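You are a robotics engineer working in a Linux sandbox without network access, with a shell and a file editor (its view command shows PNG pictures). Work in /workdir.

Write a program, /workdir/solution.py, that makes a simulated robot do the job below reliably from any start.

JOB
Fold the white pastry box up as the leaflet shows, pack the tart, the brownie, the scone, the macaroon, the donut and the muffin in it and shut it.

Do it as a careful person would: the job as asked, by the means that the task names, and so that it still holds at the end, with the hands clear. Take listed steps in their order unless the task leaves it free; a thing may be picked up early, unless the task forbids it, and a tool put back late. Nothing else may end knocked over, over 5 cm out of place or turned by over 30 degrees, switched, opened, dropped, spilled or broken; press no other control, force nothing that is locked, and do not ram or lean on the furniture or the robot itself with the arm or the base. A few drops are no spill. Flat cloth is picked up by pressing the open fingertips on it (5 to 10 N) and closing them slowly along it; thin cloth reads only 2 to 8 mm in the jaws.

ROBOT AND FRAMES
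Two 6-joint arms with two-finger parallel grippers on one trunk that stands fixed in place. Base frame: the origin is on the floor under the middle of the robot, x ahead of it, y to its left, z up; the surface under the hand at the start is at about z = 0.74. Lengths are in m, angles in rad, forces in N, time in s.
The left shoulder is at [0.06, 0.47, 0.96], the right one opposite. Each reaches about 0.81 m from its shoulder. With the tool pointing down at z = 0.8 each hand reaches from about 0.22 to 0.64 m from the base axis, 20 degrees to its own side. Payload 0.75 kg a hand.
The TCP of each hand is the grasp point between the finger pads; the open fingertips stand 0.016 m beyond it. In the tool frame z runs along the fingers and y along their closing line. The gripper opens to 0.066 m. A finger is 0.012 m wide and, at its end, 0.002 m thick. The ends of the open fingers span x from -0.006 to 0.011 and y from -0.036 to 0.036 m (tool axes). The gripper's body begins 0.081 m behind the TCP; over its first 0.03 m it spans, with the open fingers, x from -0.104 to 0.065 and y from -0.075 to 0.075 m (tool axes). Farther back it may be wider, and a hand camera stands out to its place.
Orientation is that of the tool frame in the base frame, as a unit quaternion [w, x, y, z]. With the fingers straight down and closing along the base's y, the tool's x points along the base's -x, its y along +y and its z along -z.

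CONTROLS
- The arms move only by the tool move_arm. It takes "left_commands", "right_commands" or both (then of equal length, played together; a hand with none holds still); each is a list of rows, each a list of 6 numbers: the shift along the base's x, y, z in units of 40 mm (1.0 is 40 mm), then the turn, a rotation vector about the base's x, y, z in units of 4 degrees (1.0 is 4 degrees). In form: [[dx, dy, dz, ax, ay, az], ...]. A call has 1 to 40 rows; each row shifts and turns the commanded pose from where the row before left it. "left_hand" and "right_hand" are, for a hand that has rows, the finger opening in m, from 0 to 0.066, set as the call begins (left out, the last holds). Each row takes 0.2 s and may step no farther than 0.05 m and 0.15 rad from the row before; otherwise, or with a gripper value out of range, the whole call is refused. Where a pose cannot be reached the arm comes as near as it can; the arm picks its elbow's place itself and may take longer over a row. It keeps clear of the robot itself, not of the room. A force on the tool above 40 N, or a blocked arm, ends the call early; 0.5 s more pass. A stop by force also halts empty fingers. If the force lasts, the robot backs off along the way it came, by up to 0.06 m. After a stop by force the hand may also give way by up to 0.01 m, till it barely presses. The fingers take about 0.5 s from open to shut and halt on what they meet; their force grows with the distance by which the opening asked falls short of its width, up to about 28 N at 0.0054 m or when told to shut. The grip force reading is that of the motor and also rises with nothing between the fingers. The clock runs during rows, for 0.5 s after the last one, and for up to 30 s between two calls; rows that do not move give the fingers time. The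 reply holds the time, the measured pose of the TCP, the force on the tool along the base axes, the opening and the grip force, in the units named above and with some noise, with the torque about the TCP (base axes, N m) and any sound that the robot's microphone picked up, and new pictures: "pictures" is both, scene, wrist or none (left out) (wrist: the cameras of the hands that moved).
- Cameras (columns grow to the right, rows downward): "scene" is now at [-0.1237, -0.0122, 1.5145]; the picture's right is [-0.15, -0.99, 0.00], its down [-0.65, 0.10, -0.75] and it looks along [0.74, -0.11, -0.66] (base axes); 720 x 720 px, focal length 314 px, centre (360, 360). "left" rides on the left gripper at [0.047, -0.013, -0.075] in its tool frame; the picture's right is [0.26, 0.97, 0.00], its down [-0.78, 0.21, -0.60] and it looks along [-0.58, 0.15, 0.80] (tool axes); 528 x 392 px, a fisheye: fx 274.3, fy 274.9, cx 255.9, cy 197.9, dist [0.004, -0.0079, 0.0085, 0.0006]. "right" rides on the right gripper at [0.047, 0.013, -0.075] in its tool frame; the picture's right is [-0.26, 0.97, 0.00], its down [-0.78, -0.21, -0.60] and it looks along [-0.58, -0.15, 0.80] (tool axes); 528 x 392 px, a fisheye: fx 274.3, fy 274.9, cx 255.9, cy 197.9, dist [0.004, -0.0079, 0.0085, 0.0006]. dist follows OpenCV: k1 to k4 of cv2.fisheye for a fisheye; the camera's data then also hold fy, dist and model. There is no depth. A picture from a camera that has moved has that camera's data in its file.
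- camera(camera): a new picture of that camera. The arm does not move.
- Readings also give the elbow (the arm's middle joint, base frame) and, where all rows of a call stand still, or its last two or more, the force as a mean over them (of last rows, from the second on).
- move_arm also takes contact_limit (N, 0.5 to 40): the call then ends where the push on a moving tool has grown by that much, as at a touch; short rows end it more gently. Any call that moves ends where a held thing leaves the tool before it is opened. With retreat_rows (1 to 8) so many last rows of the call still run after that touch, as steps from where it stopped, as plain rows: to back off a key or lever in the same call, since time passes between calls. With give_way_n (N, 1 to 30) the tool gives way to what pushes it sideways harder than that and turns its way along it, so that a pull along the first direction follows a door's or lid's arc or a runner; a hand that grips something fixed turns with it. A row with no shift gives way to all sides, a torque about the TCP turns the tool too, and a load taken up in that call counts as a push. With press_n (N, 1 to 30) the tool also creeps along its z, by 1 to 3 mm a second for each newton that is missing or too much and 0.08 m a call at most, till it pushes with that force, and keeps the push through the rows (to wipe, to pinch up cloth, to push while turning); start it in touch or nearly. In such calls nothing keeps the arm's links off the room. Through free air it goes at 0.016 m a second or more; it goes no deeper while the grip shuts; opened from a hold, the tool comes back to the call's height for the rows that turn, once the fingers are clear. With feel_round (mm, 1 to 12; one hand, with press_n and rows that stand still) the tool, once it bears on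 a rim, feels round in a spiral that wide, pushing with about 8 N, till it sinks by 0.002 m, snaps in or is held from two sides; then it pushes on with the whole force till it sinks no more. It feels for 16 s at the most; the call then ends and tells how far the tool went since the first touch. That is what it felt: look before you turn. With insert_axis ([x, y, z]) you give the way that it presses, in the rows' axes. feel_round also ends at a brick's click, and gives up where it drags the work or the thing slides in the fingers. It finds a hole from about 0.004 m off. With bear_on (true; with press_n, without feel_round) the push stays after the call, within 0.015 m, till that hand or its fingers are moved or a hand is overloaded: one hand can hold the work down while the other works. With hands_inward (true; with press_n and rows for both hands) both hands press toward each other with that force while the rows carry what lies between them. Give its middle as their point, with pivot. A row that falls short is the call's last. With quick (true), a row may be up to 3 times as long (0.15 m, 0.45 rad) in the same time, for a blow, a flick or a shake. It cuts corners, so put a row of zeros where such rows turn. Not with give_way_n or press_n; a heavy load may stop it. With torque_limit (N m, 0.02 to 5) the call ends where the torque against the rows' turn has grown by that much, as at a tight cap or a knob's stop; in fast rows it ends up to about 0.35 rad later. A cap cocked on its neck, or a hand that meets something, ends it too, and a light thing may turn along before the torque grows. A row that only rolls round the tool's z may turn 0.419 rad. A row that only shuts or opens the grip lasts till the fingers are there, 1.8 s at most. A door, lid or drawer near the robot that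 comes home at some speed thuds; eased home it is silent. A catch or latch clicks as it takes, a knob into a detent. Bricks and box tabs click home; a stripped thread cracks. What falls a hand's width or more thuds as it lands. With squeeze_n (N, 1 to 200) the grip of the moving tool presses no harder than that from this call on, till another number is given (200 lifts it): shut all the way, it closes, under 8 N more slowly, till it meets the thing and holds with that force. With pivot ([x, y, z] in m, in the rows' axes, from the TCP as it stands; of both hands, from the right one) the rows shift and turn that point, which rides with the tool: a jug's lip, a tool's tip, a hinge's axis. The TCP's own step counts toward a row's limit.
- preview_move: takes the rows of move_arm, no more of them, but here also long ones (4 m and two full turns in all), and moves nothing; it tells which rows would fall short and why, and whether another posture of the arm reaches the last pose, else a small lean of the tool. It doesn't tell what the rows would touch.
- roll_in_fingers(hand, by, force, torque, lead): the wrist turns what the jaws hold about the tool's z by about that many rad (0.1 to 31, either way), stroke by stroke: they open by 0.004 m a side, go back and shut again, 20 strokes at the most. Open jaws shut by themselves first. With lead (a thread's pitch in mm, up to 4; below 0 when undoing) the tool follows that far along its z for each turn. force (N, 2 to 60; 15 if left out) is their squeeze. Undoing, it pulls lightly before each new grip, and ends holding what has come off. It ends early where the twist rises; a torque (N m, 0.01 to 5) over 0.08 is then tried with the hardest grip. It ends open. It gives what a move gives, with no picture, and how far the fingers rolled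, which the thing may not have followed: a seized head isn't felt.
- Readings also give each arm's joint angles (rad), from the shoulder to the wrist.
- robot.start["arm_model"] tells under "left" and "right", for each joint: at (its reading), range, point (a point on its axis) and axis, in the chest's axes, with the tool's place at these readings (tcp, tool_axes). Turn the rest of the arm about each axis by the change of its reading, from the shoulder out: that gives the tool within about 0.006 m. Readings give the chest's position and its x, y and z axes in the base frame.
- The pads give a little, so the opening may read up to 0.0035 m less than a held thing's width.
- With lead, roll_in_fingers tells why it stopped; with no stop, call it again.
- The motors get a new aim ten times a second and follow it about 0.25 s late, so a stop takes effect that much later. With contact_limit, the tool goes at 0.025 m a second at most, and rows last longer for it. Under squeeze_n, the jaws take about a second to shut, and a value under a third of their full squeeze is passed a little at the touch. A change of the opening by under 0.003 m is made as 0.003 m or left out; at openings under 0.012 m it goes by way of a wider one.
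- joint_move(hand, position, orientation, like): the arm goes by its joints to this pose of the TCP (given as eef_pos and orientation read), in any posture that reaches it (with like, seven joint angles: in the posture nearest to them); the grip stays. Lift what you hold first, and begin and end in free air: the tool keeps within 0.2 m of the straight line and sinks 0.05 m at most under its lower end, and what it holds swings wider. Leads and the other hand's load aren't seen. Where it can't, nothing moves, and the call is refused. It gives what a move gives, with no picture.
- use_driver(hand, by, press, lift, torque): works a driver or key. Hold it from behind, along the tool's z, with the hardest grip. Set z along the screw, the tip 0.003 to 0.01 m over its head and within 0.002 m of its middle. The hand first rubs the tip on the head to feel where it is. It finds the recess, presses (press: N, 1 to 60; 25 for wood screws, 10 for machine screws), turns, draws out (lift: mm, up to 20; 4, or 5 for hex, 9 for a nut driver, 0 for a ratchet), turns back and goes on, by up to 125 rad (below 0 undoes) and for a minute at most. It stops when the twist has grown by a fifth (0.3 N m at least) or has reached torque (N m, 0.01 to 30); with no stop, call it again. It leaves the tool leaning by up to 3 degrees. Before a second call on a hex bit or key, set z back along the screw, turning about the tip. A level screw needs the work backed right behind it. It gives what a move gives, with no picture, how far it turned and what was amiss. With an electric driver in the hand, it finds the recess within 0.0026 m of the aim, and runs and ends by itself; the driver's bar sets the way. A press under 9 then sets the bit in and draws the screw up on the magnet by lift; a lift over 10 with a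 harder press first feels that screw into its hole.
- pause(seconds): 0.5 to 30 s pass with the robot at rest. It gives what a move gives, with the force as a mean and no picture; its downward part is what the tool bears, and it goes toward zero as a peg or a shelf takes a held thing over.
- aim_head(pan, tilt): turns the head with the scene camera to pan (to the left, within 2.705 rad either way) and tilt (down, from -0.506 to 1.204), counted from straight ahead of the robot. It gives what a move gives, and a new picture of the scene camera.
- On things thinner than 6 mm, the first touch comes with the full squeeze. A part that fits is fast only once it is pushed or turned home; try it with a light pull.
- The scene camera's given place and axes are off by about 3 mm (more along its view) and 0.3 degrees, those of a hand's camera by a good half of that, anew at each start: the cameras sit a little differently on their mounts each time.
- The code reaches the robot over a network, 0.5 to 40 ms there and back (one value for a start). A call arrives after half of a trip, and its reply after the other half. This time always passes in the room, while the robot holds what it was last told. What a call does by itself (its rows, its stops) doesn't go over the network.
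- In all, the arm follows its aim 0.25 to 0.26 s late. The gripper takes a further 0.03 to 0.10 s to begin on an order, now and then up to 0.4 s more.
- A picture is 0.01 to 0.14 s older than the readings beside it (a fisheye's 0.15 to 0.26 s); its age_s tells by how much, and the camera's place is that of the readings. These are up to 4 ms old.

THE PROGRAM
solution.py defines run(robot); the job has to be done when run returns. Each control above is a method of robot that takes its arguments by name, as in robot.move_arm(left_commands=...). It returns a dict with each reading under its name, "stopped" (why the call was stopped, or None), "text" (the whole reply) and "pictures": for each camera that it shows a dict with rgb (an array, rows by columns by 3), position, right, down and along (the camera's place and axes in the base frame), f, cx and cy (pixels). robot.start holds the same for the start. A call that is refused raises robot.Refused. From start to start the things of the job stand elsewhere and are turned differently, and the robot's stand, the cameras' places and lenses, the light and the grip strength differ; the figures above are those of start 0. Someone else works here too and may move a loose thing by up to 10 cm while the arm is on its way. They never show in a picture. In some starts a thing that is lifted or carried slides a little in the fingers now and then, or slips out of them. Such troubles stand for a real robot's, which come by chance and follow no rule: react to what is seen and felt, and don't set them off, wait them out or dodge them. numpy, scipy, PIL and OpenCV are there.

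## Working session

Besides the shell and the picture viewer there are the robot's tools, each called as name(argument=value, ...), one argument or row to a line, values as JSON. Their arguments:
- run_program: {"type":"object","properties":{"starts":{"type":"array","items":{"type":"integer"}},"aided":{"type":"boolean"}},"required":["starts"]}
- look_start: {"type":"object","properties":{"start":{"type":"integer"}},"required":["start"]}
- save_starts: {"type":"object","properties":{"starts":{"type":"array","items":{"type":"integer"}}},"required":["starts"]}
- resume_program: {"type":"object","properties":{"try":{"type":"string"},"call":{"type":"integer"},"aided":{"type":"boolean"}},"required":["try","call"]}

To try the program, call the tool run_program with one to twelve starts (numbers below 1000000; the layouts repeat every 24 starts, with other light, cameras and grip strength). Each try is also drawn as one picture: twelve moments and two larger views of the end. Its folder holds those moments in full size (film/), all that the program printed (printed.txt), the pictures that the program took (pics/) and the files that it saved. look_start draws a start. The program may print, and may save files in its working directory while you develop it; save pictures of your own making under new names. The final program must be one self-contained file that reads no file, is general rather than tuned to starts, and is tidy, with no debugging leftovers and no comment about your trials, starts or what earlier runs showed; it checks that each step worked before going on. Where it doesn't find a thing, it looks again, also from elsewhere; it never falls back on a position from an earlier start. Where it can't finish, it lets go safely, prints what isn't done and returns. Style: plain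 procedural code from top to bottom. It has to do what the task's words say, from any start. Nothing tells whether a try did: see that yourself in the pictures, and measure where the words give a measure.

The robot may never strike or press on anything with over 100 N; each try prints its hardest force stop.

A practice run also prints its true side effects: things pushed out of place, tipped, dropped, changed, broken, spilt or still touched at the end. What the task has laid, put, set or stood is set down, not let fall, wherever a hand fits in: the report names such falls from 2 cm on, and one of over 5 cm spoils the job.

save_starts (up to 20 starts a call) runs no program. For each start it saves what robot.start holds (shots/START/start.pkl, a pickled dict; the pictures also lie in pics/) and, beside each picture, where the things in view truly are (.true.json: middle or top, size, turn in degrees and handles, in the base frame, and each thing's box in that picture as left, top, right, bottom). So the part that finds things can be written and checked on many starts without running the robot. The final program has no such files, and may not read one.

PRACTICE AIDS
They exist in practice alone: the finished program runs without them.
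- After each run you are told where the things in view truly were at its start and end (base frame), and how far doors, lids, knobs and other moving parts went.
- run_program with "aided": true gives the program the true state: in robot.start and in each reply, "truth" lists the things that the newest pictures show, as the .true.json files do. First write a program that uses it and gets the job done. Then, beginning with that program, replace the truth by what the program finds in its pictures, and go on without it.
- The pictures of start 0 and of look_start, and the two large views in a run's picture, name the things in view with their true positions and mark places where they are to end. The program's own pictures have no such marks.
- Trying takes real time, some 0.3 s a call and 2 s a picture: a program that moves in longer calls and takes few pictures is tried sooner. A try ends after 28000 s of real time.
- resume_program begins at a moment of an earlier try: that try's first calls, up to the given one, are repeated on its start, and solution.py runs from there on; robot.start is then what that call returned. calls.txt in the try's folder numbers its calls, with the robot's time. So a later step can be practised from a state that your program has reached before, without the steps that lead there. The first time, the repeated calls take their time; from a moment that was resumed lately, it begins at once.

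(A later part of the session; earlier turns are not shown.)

```bash
cd /workdir; cat dev/p7_fold.py
```

```text
# ---------------------------------------------------------------- working at a crease
# A spot is a place on a crease with a way to stand over it: the jaws close across the crease, `finger`
# is the outer one, and the tool leans along the crease. Depths run inward from the crease, heights up
# from the table; a tilt leans the hand's body inward.

def crease_spot(name, offset, finger, lean):
    _, crease, reach, _ = PANELS[name]
    inward = -box_way(*reach)
    along = np.cross(inward, UP)
    tool = turn(inward, lean) @ tool_axes(np.arctan2(along[1], along[0]) + (np.pi if finger > 0 else 0))
    return {'at': box_point(*crease) + offset * along, 'inward': inward, 'along': along, 'tool': tool, 'finger': finger}


def inner_tip(spot, opening):
    """The inner fingertip in the tool frame; the outer one for an opening below zero."""
    return lowest_corner(spot['tool'], -spot['finger'] * opening / 2)


def inner_pose(spot, depth, height, tilt, opening):
    tool = turn(-spot['along'], tilt) @ spot['tool']
    return tip_pose(spot['at'] + depth * spot['inward'] + height * UP, tool, inner_tip(spot, opening))


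def outer_pose(spot, depth, height, tilt, opening):
    return inner_pose(spot, depth, height, tilt, -opening)


def tip_heights(hand, spot):
    """Heights of the inner and the outer fingertip over the table."""
    return np.array([tip_now(hand, inner_tip(spot, s * jaws(hand)[0]))[2] - TABLE for s in (1, -1)])


def tip_depth(hand, spot):
    return (tip_now(hand, inner_tip(spot, jaws(hand)[0])) - spot['at']) @ spot['inward']


def pin(hand, spot, depth, height, tilt, opening, force, share=1.0, degrees=4.0, **options):
    """Press with the inner fingertip, which bears `share` of the force; the outer one bears the rest."""
    push = pressing(force, inner_tip(spot, (2 * share - 1) * opening))
    move({hand: [inner_pose(spot, depth, height, tilt, opening)]}, push={hand: push}, step=0.004, degrees=degrees, **options)


def check_jaws(hand, what, low=0.0004, high=0.003):
    if not low <= jaws(hand)[0] <= high:
        raise Mishap(f'{what} is not in the jaws')


def grasp_card(hand, pose, what, *limits):
    move({hand: [pose]}, step=0.01)
    set_jaws(hand, 0.0, rows=4)
    check_jaws(hand, what, *limits)


def spring_back(degrees):
    """The angle a crease keeps after it was bent this far."""
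    return max(0.0, 0.55 * (degrees - 12))


# ---------------------------------------------------------------- the side walls

SIDES = ('side+', 'side-')
SWEEP_OPENING = 0.03


def lift_need(name):
    return need('left', product(np.arange(-0.08, 0.081, 0.02), (1, -1), (0, 6, -6, 12, -12)),
                lambda *option: [inner_pose(crease_spot(name, *option), 0.008, 0.0, tilt, OPEN) for tilt in (-4, 12, 28)],
                lambda offset, finger, lean: (offset / 0.2) ** 2 + (lean / 12) ** 2)


def land(spot, depth):
    """Set the outer fingertip on the table and then the inner one on the card, `depth` inside the crease.
    Returns the depth to aim at for that, and the heights at which the inner and the outer one touched."""
    aim = depth
    for _ in range(3):
        move({'left': [inner_pose(spot, aim, 0.012, -4.5, OPEN)]}, step=0.004)
        pin('left', spot, aim, 0.0045, -4.5, OPEN, 10, share=0, wait=1)
        error = tip_depth('left', spot) - depth
        if abs(error) < 0.0013:
            break
        aim -= 0.8 * error
    outer = tip_heights('left', spot)[1]
    pin('left', spot, aim, CARD, 0.5, OPEN, 10, degrees=2, wait=1)
    return aim, np.array([tip_heights('left', spot)[0], outer])


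def pinch_up(spot, depth, touch, gap, tilts):
    """Pin the floor with the inner fingertip, catch the wall's edge with the outer one and tilt the hand.
    Returns the angle at which the wall was last felt between the fingers."""
    tilt = -np.degrees((touch[0] - touch[1] - gap) / OPEN) - 0.2
    for _ in range(3):
        pin('left', spot, depth, touch[0], tilt, OPEN, 20, share=0.7 if gap else 0.5, degrees=1, wait=1)
        error = np.diff(tip_heights('left', spot) - touch)[0] - gap
        if abs(error) < 0.0003 + gap:
            break
        tilt -= 1.3 * np.degrees(error / OPEN)
    shift_aim('left', np.outer([1, 1, 1, 1, 0, 0], 0.001 * spot['inward']), squeeze_n=7, left_hand=0.03 if gap else WALL)
    depth, reached = tip_depth('left', spot), 0.0
    for tilt in tilts:
        pin('left', spot, depth + 0.002, touch[0], tilt, jaws('left')[0], 18, degrees=5)
        opening, force = jaws('left')
        if force < 2.5 or opening < WALL - 0.002:
            break
        reached = np.degrees(np.arcsin(np.clip((tip_heights('left', spot)[1] - touch[1] + 2 * gap) / WALL, 0, 1)))
    move({'left': [inner_pose(spot, depth, 0.008, tilt, jaws('left')[0])]}, touching=('left',), step=0.004, wait=1)
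    move({'left': [inner_pose(spot, 0.006, 0.016, 0, OPEN)]}, grip={'left': OPEN}, squeeze_n=200, look=True)
    return reached


def lift_side(name):
    """Pinch a side wall off the table till a fingertip fits under its edge."""
    option, depth, most = settle(lift_need(name)), OPEN - WALL - 0.0035, 0.0
    approach('left', inner_pose(crease_spot(name, *option), depth, 0.018, -4.5, OPEN), OPEN)
    for number in range(6):
        spot = crease_spot(name, *option)
        if most < 17:
            aim, touch = land(spot, depth - 0.001 * (number % 3))
            most = max(most, pinch_up(spot, aim, touch, 0.0, (8, 14)))
        else:
            most = max(most, pinch_up(spot, aim, touch, 0.001, (12, 22, 28)))
        set_creases({name: spring_back(most)}, 0.04)
        look_close('left')
        if most > 30:
            return
    if most < 24:
        raise Mishap('the side wall stays on the table')


def sweep_pose(spot, angle, bite, tilt):
    """The outer finger carries a wall at this angle, with the wall's edge `bite` above the fingertip."""
    angle, lean = np.radians(angle), np.radians(min(-tilt, 90 - angle))
    height = max(WALL * np.sin(angle) - bite * np.cos(lean) + CARD, 0.002)
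    return outer_pose(spot, bite * np.sin(lean) - WALL * np.cos(angle), height, tilt, SWEEP_OPENING)


def sweep_poses(name, offset, finger, lean, tilt):
    return [sweep_pose(crease_spot(name, offset, finger, lean), angle, 0.012, tilt) for angle in (0, 90, 150)]


def sweep_need(name):
    return need('left', product((0.0, 0.03, -0.03, 0.06, -0.06), (1, -1), range(-40, 41, 10), (-18, -12)),
                lambda *option: sweep_poses(name, *option),
                lambda offset, finger, lean, tilt: (offset / 0.15) ** 2 + (lean / 55) ** 2 + ((tilt + 18) / 25) ** 2, SWEEP_OPENING)


def sweep_over(spot, tilt, start):
    """Get the outer finger under a wall's edge, carry the wall over, press it down and let it spring back.
    Returns whether it went nearly flat."""
    finger, bite = inner_tip(spot, -SWEEP_OPENING), np.clip(WALL * np.sin(np.radians(start)), 0.004, 0.014)
    tcp, tool = sweep_pose(spot, start, bite, tilt)
    move({'left': [(tcp - 0.009 * spot['inward'], tool)]}, push={'left': pressing(2, finger)}, step=0.006, wait=1)
    move({'left': [(tcp, tool)]}, push={'left': pressing(5, finger, spot['inward'])}, step=0.003, wait=1)
    rising = [sweep_pose(spot, angle, bite + 0.002, tilt) for angle in np.arange(start + 8, max(60, start + 9), 8)]
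    move({'left': rising}, push={'left': pressing(4, finger, spot['inward'])}, step=0.012)
    poses = [sweep_pose(spot, angle, 0.014, tilt) for angle in range(70, 161, 10)]
    move({'left': poses[int(max(0, start - 55) / 10):]}, touching=('left',), step=0.012)
    for _ in range(10):
        height = tip_heights('left', spot)[1]
        if height < 0.0095:
            break
        angle = 183 - np.degrees(np.arcsin(np.clip((height - 0.002) / 0.042, 0, 1)))
        move({'left': [sweep_pose(spot, angle, 0.011, tilt)]}, push={'left': pressing(25, finger)}, wait=8)
    flat = tip_heights('left', spot)[1] < 0.014
    move({'left': poses[-2::-1] + [raised(poses[0], 0.09)]}, touching=('left',), step=0.015, look=True)
    return flat


def fold_side(name):
    if crease_angle(name) < 5:
        lift_side(name)
    *option, tilt = settle(sweep_need(name), hold_need('right', FRONT_HOLDS))
    hold_for('left', sweep_poses(name, *option, tilt), SWEEP_OPENING, FRONT_HOLDS)
    spot, start = crease_spot(name, *option), crease_angle(name)
    tcp, tool = sweep_pose(spot, start, 0.0, tilt)
    approach('left', (tcp - 0.01 * spot['inward'] + 0.012 * UP, tool), SWEEP_OPENING)
    flat = sweep_over(crease_spot(name, *option), tilt, start)
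    ears = family(name)[1:]
    outcomes = [dict(zip([name] + ears, angles)) for angles in ((90, -41, -41), (45, 0, 0), (25, 0, 0), (start / 2, 0, 0))]
    if judge('left', outcomes) != 0 or not flat:
        raise Mishap('the side wall does not stand')


# ---------------------------------------------------------------- the ears

EARS = ('back ear-', 'front ear-', 'front ear+', 'back ear+')
EAR_PINCH = ((0.034, 0.044), (0.0, 0.046), (-0.014, 0.04), (-0.024, 0.03), (-0.03, 0.018), (-0.034, 0.003))


def ear_pose(name, flip, lean, angle, height=0.036, slant=4):
    """The jaws hold an ear, bent by this angle, near its free end; the side wall is held nearly upright."""
    end, inward = box_way(*PANELS[name][2]), -box_way(*PANELS[PANELS[name][0]][2])
    swing = turn(np.cross(inward, UP), slant) @ turn(np.cross(end, inward), angle)
    tool = tool_axes(np.arctan2(end[1], end[0]) + flip * np.pi, end, lean)
    hinge = box_point(0, 0, CARD) + EAR_Y * end - SIDE_X * inward
    return tip_pose(hinge + swing @ (0.04 * end + height * UP), swing @ tool)


def ear_poses(name, *option):
    return [ear_pose(name, *option, angle) for angle in range(-30, 151, 30)]


def ear_need(name):
    return need('left', product((0, 1), range(-20, 21, 5)), lambda *option: ear_poses(name, *option),
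                lambda flip, lean: (lean / 30) ** 2, 0.02)


def fold_ear(name):
    """Take an ear by its faces and turn it in, well past the square."""
    option = settle(ear_need(name), hold_need('right', FRONT_HOLDS))
    hold_for('left', ear_poses(name, *option), 0.02, FRONT_HOLDS)
    start = np.clip(crease_angle(name), -30, 90)
    approach('left', ear_pose(name, *option, start, 0.07), 0.055)
    try:
        grasp_card('left', ear_pose(name, *option, start), 'the ear')
        move({'left': [ear_pose(name, *option, angle) for angle in np.arange(152, start, -8)[::-1]]}, degrees=8.2, touching=('left',), wait=2)
        check_jaws('left', 'the ear')
    except Mishap:
        let_go()
        approach('left', ear_pose(name, *option, 30, 0.1), OPEN)
        judge('left', [{name: angle} for angle in (-41, -10, 20, 50, 78)])
        raise
    move({'left': [ear_pose(name, *option, angle, slant=(angle - 112) / 8) for angle in range(144, 79, -8)]}, degrees=8.2, touching=('left',))
    set_jaws('left', 0.025)
    move({'left': [ear_pose(name, *option, 80, 0.075, 0)]})
    set_creases({name: 78})


def squeeze_pose(name, finger, lean, beyond, opening, height=0.03):
    """The outer finger lies outside a side wall, `beyond` the crease of one of its ears."""
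    side = PANELS[name][0]
    spot = crease_spot(side, (EAR_Y + beyond) * PANELS[name][2][1] * PANELS[side][2][0], finger, lean)
    return outer_pose(spot, -0.001 - min(opening / 8, 0.003), height, 0, opening)


def squeeze_need(name):
    return need('left', product((1, -1), range(-20, 21, 10)), lambda *option: [squeeze_pose(name, *option, *step) for step in EAR_PINCH[::2]],
                lambda finger, lean: (lean / 30) ** 2, 0.04)


def squeeze_ear(name):
    """Press a back ear flat against its side wall, so that it springs back no farther than the box's end."""
    option = settle(squeeze_need(name), hold_need('right', FRONT_HOLDS))
    hold_for('left', [squeeze_pose(name, *option, *step) for step in EAR_PINCH], 0.046, FRONT_HOLDS)
    approach('left', squeeze_pose(name, *option, *EAR_PINCH[0], 0.075), EAR_PINCH[0][1])
    for beyond, opening in EAR_PINCH:
        move({'left': [squeeze_pose(name, *option, beyond, opening)]}, grip={'left': opening}, touching=('left',), step=0.01, wait=1)
    set_jaws('left', 0.0, rows=10)
    check_jaws('left', 'the ear', 0.0022, 0.01)
    for beyond, opening in EAR_PINCH[-3:0:-1]:
        move({'left': [squeeze_pose(name, *option, beyond, opening)]}, grip={'left': opening}, touching=('left',), step=0.01)
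    move({'left': [squeeze_pose(name, *option, 0.02, 0.046, height) for height in (0.03, 0.075)]})
    set_creases({name: 95})


# ---------------------------------------------------------------- the front wall
# Paths: depth and height of a fingertip, and for the roll also the tilt and the opening.

FRONT_LIFT = 12
RAISE_PATH = ((-0.115, 0.012), (-0.088, 0.012), (-0.078, 0.035), (-0.06, 0.053), (-0.035, 0.064), (-0.002, 0.066))
ROLL_PATH = ((-0.1, 0.046, -30, 0.02), (-0.08, 0.052, -30, 0.02), (-0.06, 0.072, -30, 0.02), (-0.036, 0.086, -30, 0.02),
             (-0.02, 0.09, -30, 0.046), (0.0, 0.092, -30, 0.046), (0.019, 0.087, -30, 0.046), (0.031, 0.076, -30, 0.046),
             (0.0375, 0.064, -30, 0.046), (0.038, 0.054, -26, 0.045), (0.033, 0.039, -20, 0.038), (0.028, 0.032, -16, 0.032),
             (0.023, 0.027, -12, 0.026), (0.017, 0.023, -8, 0.02), (0.011, 0.021, -5, 0.013),
             (0.024, 0.018, -3, 0.03), (0.024, 0.005, -3, 0.03))


def turned_pose(pose, pivot, swing):
    return pivot + swing @ (pose[0] - pivot), swing @ pose[1]


def side_grasp(sign, y, flip, lean, lift, height=0.028):
    """The jaws hold a side wall while the box's front is lifted by so many degrees about its back crease."""
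    pose = tip_pose(box_point(sign * SIDE_X, y, height), tool_axes(box_heading(90 + 180 * flip), box_way(0, -1), lean))
    return turned_pose(pose, box_point(0, END_Y), turn(box_way(-1, 0), lift))


def front_need(poses_of, opening, keep_off=None):
    """The right hand works at the front crease; `poses_of` gives its poses for a spot."""
    return need('right', product((0.0, 0.012, -0.012), (1, -1), range(-40, 41, 10)), lambda *option: poses_of(crease_spot('front', *option)),
                lambda offset, finger, lean: (offset / 0.12) ** 2 + (lean / 55) ** 2, opening, keep_off)


def raise_poses(spot, path=RAISE_PATH):
    rise = 2 * END_Y * np.sin(np.radians(FRONT_LIFT))
    return [outer_pose(spot, depth + 0.004, height + rise, -25, SWEEP_OPENING) for depth, height in path]


def raise_needs():
    grasp = need('left', product((-1, 1), (0.0, 0.025), (0, 1), (25, 15, 35)),
                 lambda *option: [side_grasp(*option, lift) for lift in (0, FRONT_LIFT)],
                 lambda sign, y, flip, lean: ((lean - 25) / 40) ** 2 + 4 * y, 0.01)
    return [front_need(raise_poses, SWEEP_OPENING), grasp]


def raise_front():
    """The left hand lifts the box's front by a side wall; the right one gets a finger under the front wall and stands it up."""
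    needs = raise_needs()
    option, grasp = settle(*needs), choose(needs[1])
    approach('left', side_grasp(*grasp, 0, 0.07), 0.04)
    grasp_card('left', side_grasp(*grasp, 0), 'the side wall')
    state['arm']['left']['holds'] = 'wall'
    approach('right', raise_poses(crease_spot('front', *option), [(-0.125, 0.02)])[0], SWEEP_OPENING)
    spot = crease_spot('front', *option)
    poses = raise_poses(spot)
    move({'right': raise_poses(spot, [(-0.125, 0.012)])})
    move({'left': [side_grasp(*grasp, lift) for lift in (4, 8, FRONT_LIFT)]}, step=0.008, touching=('left',))
    move({'right': poses[:2]}, step=0.008, touching=('right',))
    move({'right': poses[2:]}, push={'right': pressing(2, inner_tip(spot, -SWEEP_OPENING), spot['inward'])}, step=0.008, wait=8)
    move({'right': raise_poses(spot, ((-0.03, 0.085), (-0.06, 0.11), (-0.1, 0.11)))})
    move({'left': [side_grasp(*grasp, lift) for lift in (8, 4, 0)]}, step=0.008, touching=('left',))
    set_jaws('left', 0.03)
    state['arm']['left']['holds'] = None
    move({'left': [side_grasp(*grasp, 0, 0.08)]})
    move({'right': raise_poses(spot, [(-0.11, 0.07)])}, look=True)
    if judge('right', [{'front': angle} for angle in (36, 18, 0)]) != 0:
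        raise Mishap('the front wall stays down')


def roll_poses(spot):
    return [inner_pose(spot, *step) for step in ROLL_PATH]


def roll_needs():
    def telling(spot):
        return roll_poses(spot)[::4] + [outer_pose(spot, 0.0, 0.0, 0, 0.007)]

    return [front_need(telling, 0.03), hold_need('left', FLOOR_HOLDS)]


def press_tabs_home(option, squeeze):
    """Squeeze the rolled wall lightly and stroke it downward, so that its tabs slide into their slots."""
    move({'right': [outer_pose(crease_spot('front', *option), -0.009, 0.02, 0, 0.024)]}, grip={'right': 0.024}, squeeze_n=200, step=0.004)
    spot = crease_spot('front', *option)
    move({'right': [outer_pose(spot, -0.0012, 0.02, 0, 0.007)]}, grip={'right': 0.0}, squeeze_n=squeeze, wait=7, touching=('right',))
    move({'right': [outer_pose(spot, -0.0012, 0.008, 0, 0.007)]}, push={'right': pressing(2 * squeeze)}, step=0.002, wait=3)


def roll_front():
    """The inner finger rolls the inner wall over the ears while the outer one keeps the front wall upright."""
    if crease_angle('front') < 25:
        raise_front()
    option, clicks = settle(*roll_needs()), state['clicks']
    hold_for('right', roll_poses(crease_spot('front', *option)), 0.046, FLOOR_HOLDS)
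    approach('right', inner_pose(crease_spot('front', *option), -0.11, 0.085, -30, 0.02), 0.02, height=0.11)
    spot = crease_spot('front', *option)
    for pose, (_, height, _, opening) in zip(roll_poses(spot), ROLL_PATH[:-2]):
        push = pressing(2.5, inner_tip(spot, opening), spot['inward'] if height > 0.07 else -UP)
        move({'right': [pose]}, grip={'right': opening}, push={'right': push}, step=0.008, wait=1)
    move({'right': roll_poses(spot)[-2:]}, grip={'right': 0.03}, touching=('right',), step=0.004, wait=1)
    for opening in (0.02, 0.012, 0.0):
        move({'right': [outer_pose(spot, -0.002, 0.005, -3, opening)]}, grip={'right': opening}, touching=('right',), wait=5)
    for squeeze in (7, 10, 14):
        if state['clicks'] < clicks + 2:
            press_tabs_home(option, squeeze)
    move({'right': [outer_pose(spot, -0.012, height, 0, 0.03) for height in (0.015, 0.03, 0.09)]}, grip={'right': 0.03}, squeeze_n=200,
         touching=('right',), step=0.01, look=True)
    if state['clicks'] == clicks:
        judge('right', [dict(zip(family('front'), angles)) for angles in ((40, 0, 10), (42, 10, 40), (45, 35, 55), (90, 74, 105))])
        raise Mishap('the tabs did not click home')
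    set_creases({'front': 90, 'top': 88, 'inner': 92}, 0.005)
    set_creases(dict.fromkeys(SIDES + EARS[1:3], 90), 0.005)


def wall_needs():
    needs = [make(name) for name in SIDES for make in (lift_need, sweep_need)] + [ear_need(name) for name in EARS]
    return needs + [squeeze_need(name) for name in EARS[::3]] + [hold_need('right', FRONT_HOLDS)]
```

```bash
cd /workdir; cat dev/p8_lid.py; cat t_plan.py; cat ld.py
```

```text
# ---------------------------------------------------------------- the lid's wings and flap
# The right hand holds the box by its front wall and tips it up, so that the left one can get round the lid.

WINGS = ('wing-', 'wing+')
PITCH, DROOP = 25, -7
FLATTEN = ((0.051, 5, 0.06), (0.053, 11, 0.054), (0.055, 17, 0.049), (0.057, 22, 0.044), (0.058, 25, 0.038), (0.058, 23, 0.031),
           (0.058, 19, 0.025), (0.057, 15, 0.021))


def grasp_pose(frame, point, way, flip):
    """The jaws hold a panel by its faces; `point` is the TCP and `way` the fingers' direction on the flat blank."""
    rotation, shift = frame
    along, across = rotation @ unit([*way, 0]), flip * rotation[:, 2]
    return rotation @ np.array(point) + shift, np.column_stack([np.cross(across, along), across, along])


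def tipped(pose, pitch, swing):
    """Where a pose goes when the box is tipped up about its front crease and swung about the middle of that."""
    return turned_pose(pose, box_point(0, -END_Y), turn(UP, swing) @ turn(box_way(1, 0), pitch))


def front_grasp(offset, flip, lean, height=0.036):
    way = np.sin(np.radians(lean)), np.cos(np.radians(lean))
    return grasp_pose(frames_with({'floor': 0, 'front': 90})['front'], (offset, -END_Y - height, 0.0023), way, flip)


def grasp_need():
    return need('right', product((0.0, -0.03, -0.06, 0.03), (1, -1), range(-40, 41, 10)),
                lambda *option: [tipped(front_grasp(*option), *stance) for stance in ((0, 0), (PITCH, 0), (40, -10))],
                lambda offset, flip, lean: (offset / 0.15) ** 2 + (lean / 60) ** 2, 0.01)


def tip_box(pitch, swing=0):
    """The right hand tips the box up about its front crease, and swings it while it is up."""
    (pose, box), (pitch_now, swing_now), poses = state['grasp'], state['stance'], []
    if (pitch, swing) == state['stance']:
        return
    high, state['x'][BOX], state['stance'] = max(pitch, pitch_now), box, (pitch, swing)
    for start, end in (((pitch_now, swing_now), (high, swing_now)), ((high, swing_now), (high, swing)), ((high, swing), (pitch, swing))):
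        poses += [tipped(pose, *stance) for stance in np.linspace(start, end, int(np.abs(np.subtract(end, start)).max() / 3) + 2)[1:]]
    state['x'][BOX] = np.r_[tipped((box_point(0, 0), np.eye(3)), 0, swing)[0][:2], box[2] + np.radians(swing)]
    set_creases({'floor': pitch, 'back': DROOP if pitch else 0}, 0.05 if pitch else 0.002)
    move({'right': poses}, touching=('right',), wait=1)


def take_box(need_of, *arguments):
    """Hold the box by its front wall; returns the best option for what the left hand wants to do then."""
    if state['arm']['right']['holds']:
        tip_box(state['stance'][0])
    if not state['arm']['right']['holds'] or choose(need_of(*arguments)) is None:
        let_go()
        option = settle(grasp_need(), need_of(*arguments), lifts_lid=True)
        rest('left')
        approach('right', front_grasp(*option, 0.085), 0.03)
        grasp_card('right', front_grasp(*option), 'the front wall', 0.003, 0.009)
        state['arm']['right']['holds'], state['stance'] = 'box', (0, 0)
        state['grasp'] = (front_grasp(*option), state['x'][BOX].copy())
    check_jaws('right', 'the front wall', 0.003, 0.009)
    wanted = need_of(*arguments)
    return wanted['options'][weigh(wanted, state['x'][BOX])[0]]


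def rim_grasp(name, flip, angle, back=0.0, creases=()):
    """The jaws hold a wing by its far end, or the flap by its middle, with the fingers pointing along the lid."""
    side = PANELS[name][2][0]
    point = (side * (LID_X + 0.031), back + (0.342 if side else 0.402), 0.0)
    return grasp_pose(frames_with({**dict(creases), name: angle})[name], point, (0, -1), flip)


def rim_need(name):
    creases = {'floor': 0, 'back': DROOP}

    def poses_of(pitch, swing, flip):
        steps = ((0, 0.05), (0, 0), (45, 0), (90, 0), (130, 0), (72, 0.07))
        return [tipped(rim_grasp(name, flip, *step, creases), pitch, swing) for step in steps]

    wanted = need('left', product((PITCH, 32, 40), (0, -10, -20, -30, 10), (1, -1)), poses_of,
                  lambda pitch, swing, flip: ((pitch - PITCH) / 30) ** 2 + (swing / 35) ** 2, 0.01)
    lid = card_points('lid', creases)[::3]
    wanted['lid'] = in_box([[tipped((point, np.eye(3)), *option[:2])[0] for point in lid] for option in wanted['options']])
    return wanted


def fold_rim(name):
    """Take a wing or the flap by its faces and turn it up, well past the square."""
    (*stance, flip), most = take_box(rim_need, name), 135 if name == 'flap' else 125
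    if tuple(stance) != state['stance']:
        rest('left')
    tip_box(*stance)
    look_over()
    start = np.clip(crease_angle(name), 0, 75)
    approach('left', rim_grasp(name, flip, start, 0.05), 0.05, height=0.2)
    grasp_card('left', rim_grasp(name, flip, start), 'the rim of the lid')
    move({'left': [rim_grasp(name, flip, angle) for angle in np.arange(most, start, -6)[::-1]]}, degrees=8.2, touching=('left',), wait=1)
    held = jaws('left')[0] > 0.0004
    move({'left': [rim_grasp(name, flip, angle) for angle in np.linspace(most, 72, 10)[1:]]}, degrees=8.2, touching=('left',))
    set_jaws('left', 0.025)
    move({'left': [rim_grasp(name, flip, 72, 0.07)]}, look=not held)
    set_creases({name: spring_back(most) + 2})
    folded = held or judge('left', [{name: angle} for angle in (65, 40, 20, 0)]) == 0
    if stance[1]:
        rest('left')
    if not folded:
        raise Mishap('the rim of the lid slipped out of the jaws')


def flatten_need(name):
    return need('left', product((0.0, 0.02, -0.02), (1, -1), (0, 10, -10, 20, -20)),
                lambda *option: [inner_pose(crease_spot(name, *option), depth, 0.0, tilt, opening) for depth, tilt, opening in FLATTEN[::2]],
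                lambda offset, finger, lean: (offset / 0.1) ** 2 + (lean / 30) ** 2, 0.04)


def flatten_wing(name):
    """Pin the lid with one fingertip and hold a wing flat on it with the other, so that it stays in past the square."""
    option = take_box(flatten_need, name)
    tip_box(0)
    approach('left', inner_pose(crease_spot(name, *option), 0.028, 0.06, 3, OPEN), OPEN)
    spot = crease_spot(name, *option)
    move({'left': [inner_pose(spot, 0.028, 0.015, 3, OPEN), inner_pose(spot, 0.05, 0.008, 3, OPEN)]}, step=0.01)
    pin('left', spot, 0.05, 0.0, 3, OPEN, 20, wait=1)
    for depth, tilt, opening in FLATTEN:
        pin('left', spot, depth, 0.0, tilt, opening, 20, grip={'left': opening}, wait=1)
    pin('left', spot, depth, 0.0, tilt, opening, 20, wait=35)
    flat = tip_heights('left', spot)[1] < 0.011
    for depth, tilt, opening in FLATTEN[-3::-3]:
        pin('left', spot, depth - 0.006, 0.0, tilt, opening, 6, grip={'left': opening}, wait=1)
    move({'left': [inner_pose(spot, 0.044, 0.07, 0, OPEN)]}, grip={'left': OPEN}, look=True)
    if judge('left', [{name: angle} for angle in (97, 65)]) != 0 or not flat:
        raise Mishap('the wing does not stay in')


# ---------------------------------------------------------------- raising and shutting the lid
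# The lid's ways are lists of angles of the back wall and of the lid.

RAISE_WAY = [(back, 0) for back in range(25, 91, 5)] + [(90, lid) for lid in range(5, 31, 5)]
SHUT_WAY = RAISE_WAY[:14] + [(90, lid) for lid in range(8, 74, 5)]
TUCK_PATH = ((0.027, 0.13, -25, 0.046), (0.027, 0.108, -25, 0.046), (0.051, 0.099, -25, 0.046), (0.051, 0.079, -25, 0.046),
             (0.051, 0.079, -12, 0.056), (0.051, 0.078, 0, OPEN), (0.051, 0.052, 0, OPEN))


def push_pose(heading, y, back, lid):
    """The shut fingertips bear on the outside of the lid, at this y of the flat blank."""
    rotation, shift = frames_with({'floor': 0, 'back': back, 'lid': lid})['lid']
    tool = tool_axes(box_heading(heading), about_z(box_heading(heading))[:, 0], np.interp(back + lid, (45, 110, 180), (65, 50, 25)))
    return tip_pose(rotation @ [0, y, -0.002] + shift, tool)


def push_need(y, way):
    return need('left', product(range(-105, -29, 15), [y]), lambda *option: [push_pose(*option, *step) for step in way[::3]],
                lambda heading, _: ((heading + 90) / 70) ** 2, 0.0)


def behind_lid(option, distance):
    tcp, tool = push_pose(*option, *RAISE_WAY[0])
    return tcp + box_way(0, distance), tool


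def raise_back():
    """The right hand tips the box till the left one gets under the lid, which then stands the back wall up."""
    option, flat = take_box(push_need, 0.31, RAISE_WAY), crease_angle('back') < 25
    tip_box(0)
    travel('left', behind_lid(option, 0.11), 0.09, grip={'left': 0.0})
    tip_box(PITCH + 1 if flat else 0)
    move({'left': [behind_lid(option, 0.0)]})
    tip_box(0)
    move({'left': [push_pose(*option, *step) for step in RAISE_WAY]}, touching=('left',), wait=45)
    move({'left': [push_pose(*option, *step) for step in RAISE_WAY[::-1]] + [behind_lid(option, 0.11)]}, touching=('left',), step=0.012, look=True)
    if judge('left', [{'back': back, 'lid': lid} for back, lid in ((48, 10), (0, 45), (0, 0))]) != 0:
        raise Mishap('the back wall does not rise')


def backstop_pose(end, heading, lean, gap):
    """The open fingertips stand outside the front wall (end -1) or the back wall (end 1)."""
    heading = box_heading(heading - 90 * end)
    return tip_pose(box_point(0, end * (END_Y + 0.004 + gap), 0.034 + 0.005 * end), tool_axes(heading, about_z(heading)[:, 0], lean))


def backstop_need(end):
    return need('left' if end > 0 else 'right', product((0, 10, -10), (50, 45, 55) if end < 0 else (40, 30, 50)),
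                lambda *option: [backstop_pose(end, *option, gap) for gap in (0.0, 0.03)],
                lambda heading, lean: (heading / 20) ** 2 + ((lean - 45 + 5 * end) / 40) ** 2, 0.04)


def tuck_poses(spot):
    return [inner_pose(spot, *step) for step in TUCK_PATH]


def shut_needs():
    return [push_need(0.27, SHUT_WAY), backstop_need(-1), front_need(tuck_poses, 0.046), backstop_need(1)]


def shut_lid():
    """The left hand lowers the lid; the right one takes it over, bends the flap in and presses it home.
    Each time the other hand keeps the box from sliding. The flap's spring then holds the lid shut."""
    needs = shut_needs()
    settle(*needs, lifts_lid=True)
    push, front, tuck, back = (choose(wanted) for wanted in needs)
    approach('right', raised(backstop_pose(-1, *front, 0.03), 0.07), 0.04)
    move({'right': [backstop_pose(-1, *front, gap) for gap in (0.02, 0.0)]}, step=0.01)
    travel('left', behind_lid(push, 0.11), 0.09, grip={'left': 0.0})
    move({'left': [push_pose(*push, *step) for step in SHUT_WAY]}, touching=('left',), step=0.012, wait=20)
    set_creases({'back': 90, 'lid': SHUT_WAY[-1][1]}, 0.03)
    move({'right': [backstop_pose(-1, *front, 0.05)]})
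    approach('right', inner_pose(crease_spot('front', *tuck), -0.02, 0.15, -25, 0.046), 0.046, height=0.1)
    spot = crease_spot('front', *tuck)
    poses = tuck_poses(spot)
    move({'right': poses[:2]}, step=0.01, touching=('right',))
    lift_off('left', 0.04)
    move({'left': [raised(backstop_pose(1, *back, 0.025), 0.11), backstop_pose(1, *back, 0.025)]}, grip={'left': 0.04})
    move({'left': [backstop_pose(1, *back, 0.0)]}, step=0.006, touching=('left',))
    for pose, step in zip(poses[2:-1], TUCK_PATH[2:]):
        move({'right': [pose]}, grip={'right': step[3]}, step=0.004, degrees=3, touching=('right',), wait=1)
    move({'right': poses[-1:]}, push={'right': pressing(6, inner_tip(spot, OPEN))}, step=0.003, wait=60)
    move({'right': [inner_pose(spot, 0.051, 0.075, 0, OPEN)]}, step=0.002, touching=('right',))
    move({'left': [backstop_pose(1, *back, 0.04), raised(backstop_pose(1, *back, 0.04), 0.1)]}, step=0.012)
    move({'right': [inner_pose(spot, -0.03, 0.15, -25, OPEN)]}, wait=15, look=True)
    judge('right', [{'back': 87, 'lid': lid, 'flap': flap} for lid, flap in ((92, 90), (82, 90), (68, 72))])
    if crease_angle('back') + crease_angle('lid') < 174:
        raise Mishap('the lid springs open')


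def lid_needs():
    needs = [rim_need(name) for name in WINGS + ('flap',)] + [flatten_need(name) for name in WINGS]
    return needs + [grasp_need(), push_need(0.31, RAISE_WAY)]


exec(open('/workdir/ld.py').read())
import time
TP=pickle.load(open('true_pose.pkl','rb'))
def find_pastries(): pass
def let_go(): pass
def drag_box(t):
    if np.abs(t-state['x'][BOX]).max()>1e-6: out.append('drag(%.0f,%.0f,%.0f)'%(t[0]*1000,t[1]*1000,np.degrees(t[2])))
    state['x'][BOX]=t
def carry_pastry(p,tn):
    c,h,s,e=plan_carry(p,tn); state['loose']=[q for q in state['loose'] if q is not p]
    out.append('%s%s%d(%.0f,%.0f)c%.1f'%(p['name'][:2],h[0].upper(),s[2],e[0][0]*100,e[0][1]*100,c) if not is_in_box(np.r_[e[0][:2],0]) else '%s%s%d:c%.1f'%(p['name'][:2],h[0].upper(),s[2],c))
    return dict(p,at=np.r_[e[0][:2],0.755],turn=p['turn']+e[1]-s[1])
def count_packed(): pass
def stage(name,needs,lifts):
    t=time.time(); out.append('\n   '+name)
    try: make_room(needs(),lifts)
    except Mishap as m: out.append('MISHAP '+str(m))
    tr=[weigh(n,state['x'][BOX])[2] for n in needs()]
    out.append('worst %.2f #%d %.0fs'%(max(tr),np.argmax(tr),time.time()-t))
for s in map(int,sys.argv[1:]):
    r=pickle.load(open(f'shots/{s}/start.pkl','rb'))
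    class R: start=r
    start_estimate(); start_arms(R); state.update({'edges': [], 'leaflet': None, 'loose': [], 'packed': [], 'empty': []})
    state['x'][BOX]=TP[s%24]; find_room(make_view(r,'scene'))
    T=json.load(open(glob.glob(f'shots/{s}/pics/*scene*.true.json')[0]))['things']
    state['loose']=[{'at':np.r_[t['centre'][:2],0.755],'name':t['name'],'turn':np.radians(t['yaw']) if t['name']=='brownie' else np.nan} for t in T if t['name'] in ('tart','brownie','scone','macaroon','donut','muffin')]
    out=['%d: (%.0f,%.0f,%.0f) n=%d'%(s,TP[s%24][0]*1000,TP[s%24][1]*1000,np.degrees(TP[s%24][2]),len(state['loose']))]
    stage('walls',wall_needs,True)
    set_creases(dict.fromkeys(SIDES+EARS,90)); set_creases({'front':13})
    stage('front',lambda:[front_need(raise_poses, SWEEP_OPENING), *roll_needs()],False)
    set_creases({'front':90,'top':88,'inner':92})
    stage('lid',lid_needs,True)
    set_creases({'wing-':97,'wing+':97,'flap':72,'back':48,'lid':10})
    stage('pack',pack_needs,True); t=time.time()
    for k in range(14):
        if state['loose']:
            try: pack_one()
            except Mishap as m: out.append('MISHAP '+str(m)); break
    out.append('%.0fs'%(time.time()-t))
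    print(' '.join(out),flush=True)
import pickle,numpy as np,cv2,json,sys,glob
for f in sorted(glob.glob('/workdir/dev/p[0-9]_*.py')): exec(open(f).read())
np.set_printoptions(linewidth=200, precision=1, suppress=True)
def log(run):
    L,m=pickle.load(open(f'/workdir/runs/{run}/log.pkl','rb'))[:2]; state['mount']=m; return L
def sheet(ims,cols,name='m'):
    ims=[np.clip(i,0,255).astype(np.uint8) for i in ims]; ims=[np.dstack([i]*3) if i.ndim==2 else i for i in ims]
    ims+= [np.zeros_like(ims[0])]*(-len(ims)%cols)
    cv2.imwrite(f'/workdir/pics/{name}.png',np.vstack([np.hstack(ims[i:i+cols]) for i in range(0,len(ims),cols)])[...,::-1])
def plot(extra=(),size=440):
    k=size/0.95
    px=lambda p:(int((0.62-p[1])*k*0.85),int((0.85-p[0])*k*0.85+20))
    X,Y=np.meshgrid(np.arange(int(size*0.72)),np.arange(size),indexing='ij')
    P=np.dstack([0.85-(X-20)/k/0.85,0.62-Y/k/0.85,0*X+TABLE+0.001])
    im=np.where((within_table(P)>0)[...,None],[200,170,120],[60,60,60]).astype(np.uint8)
    im[gap_to_leaflet(P)<0.002]=(120,160,230)
    for pts,c in extra:
        for p in pts: cv2.circle(im,px(p),1,c,-1)
    for p in card_points(): cv2.circle(im,px(p),1,(255,255,255),-1)
    for p in state['loose']: cv2.circle(im,px(p['at']),int(0.025*k*0.85),(200,40,40),-1)
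    for h in HANDS:
        for r in (0.56,0.68): cv2.circle(im,px(SHOULDER[h]),int(r*k*0.85),(0,120,0),1)
    return im
```

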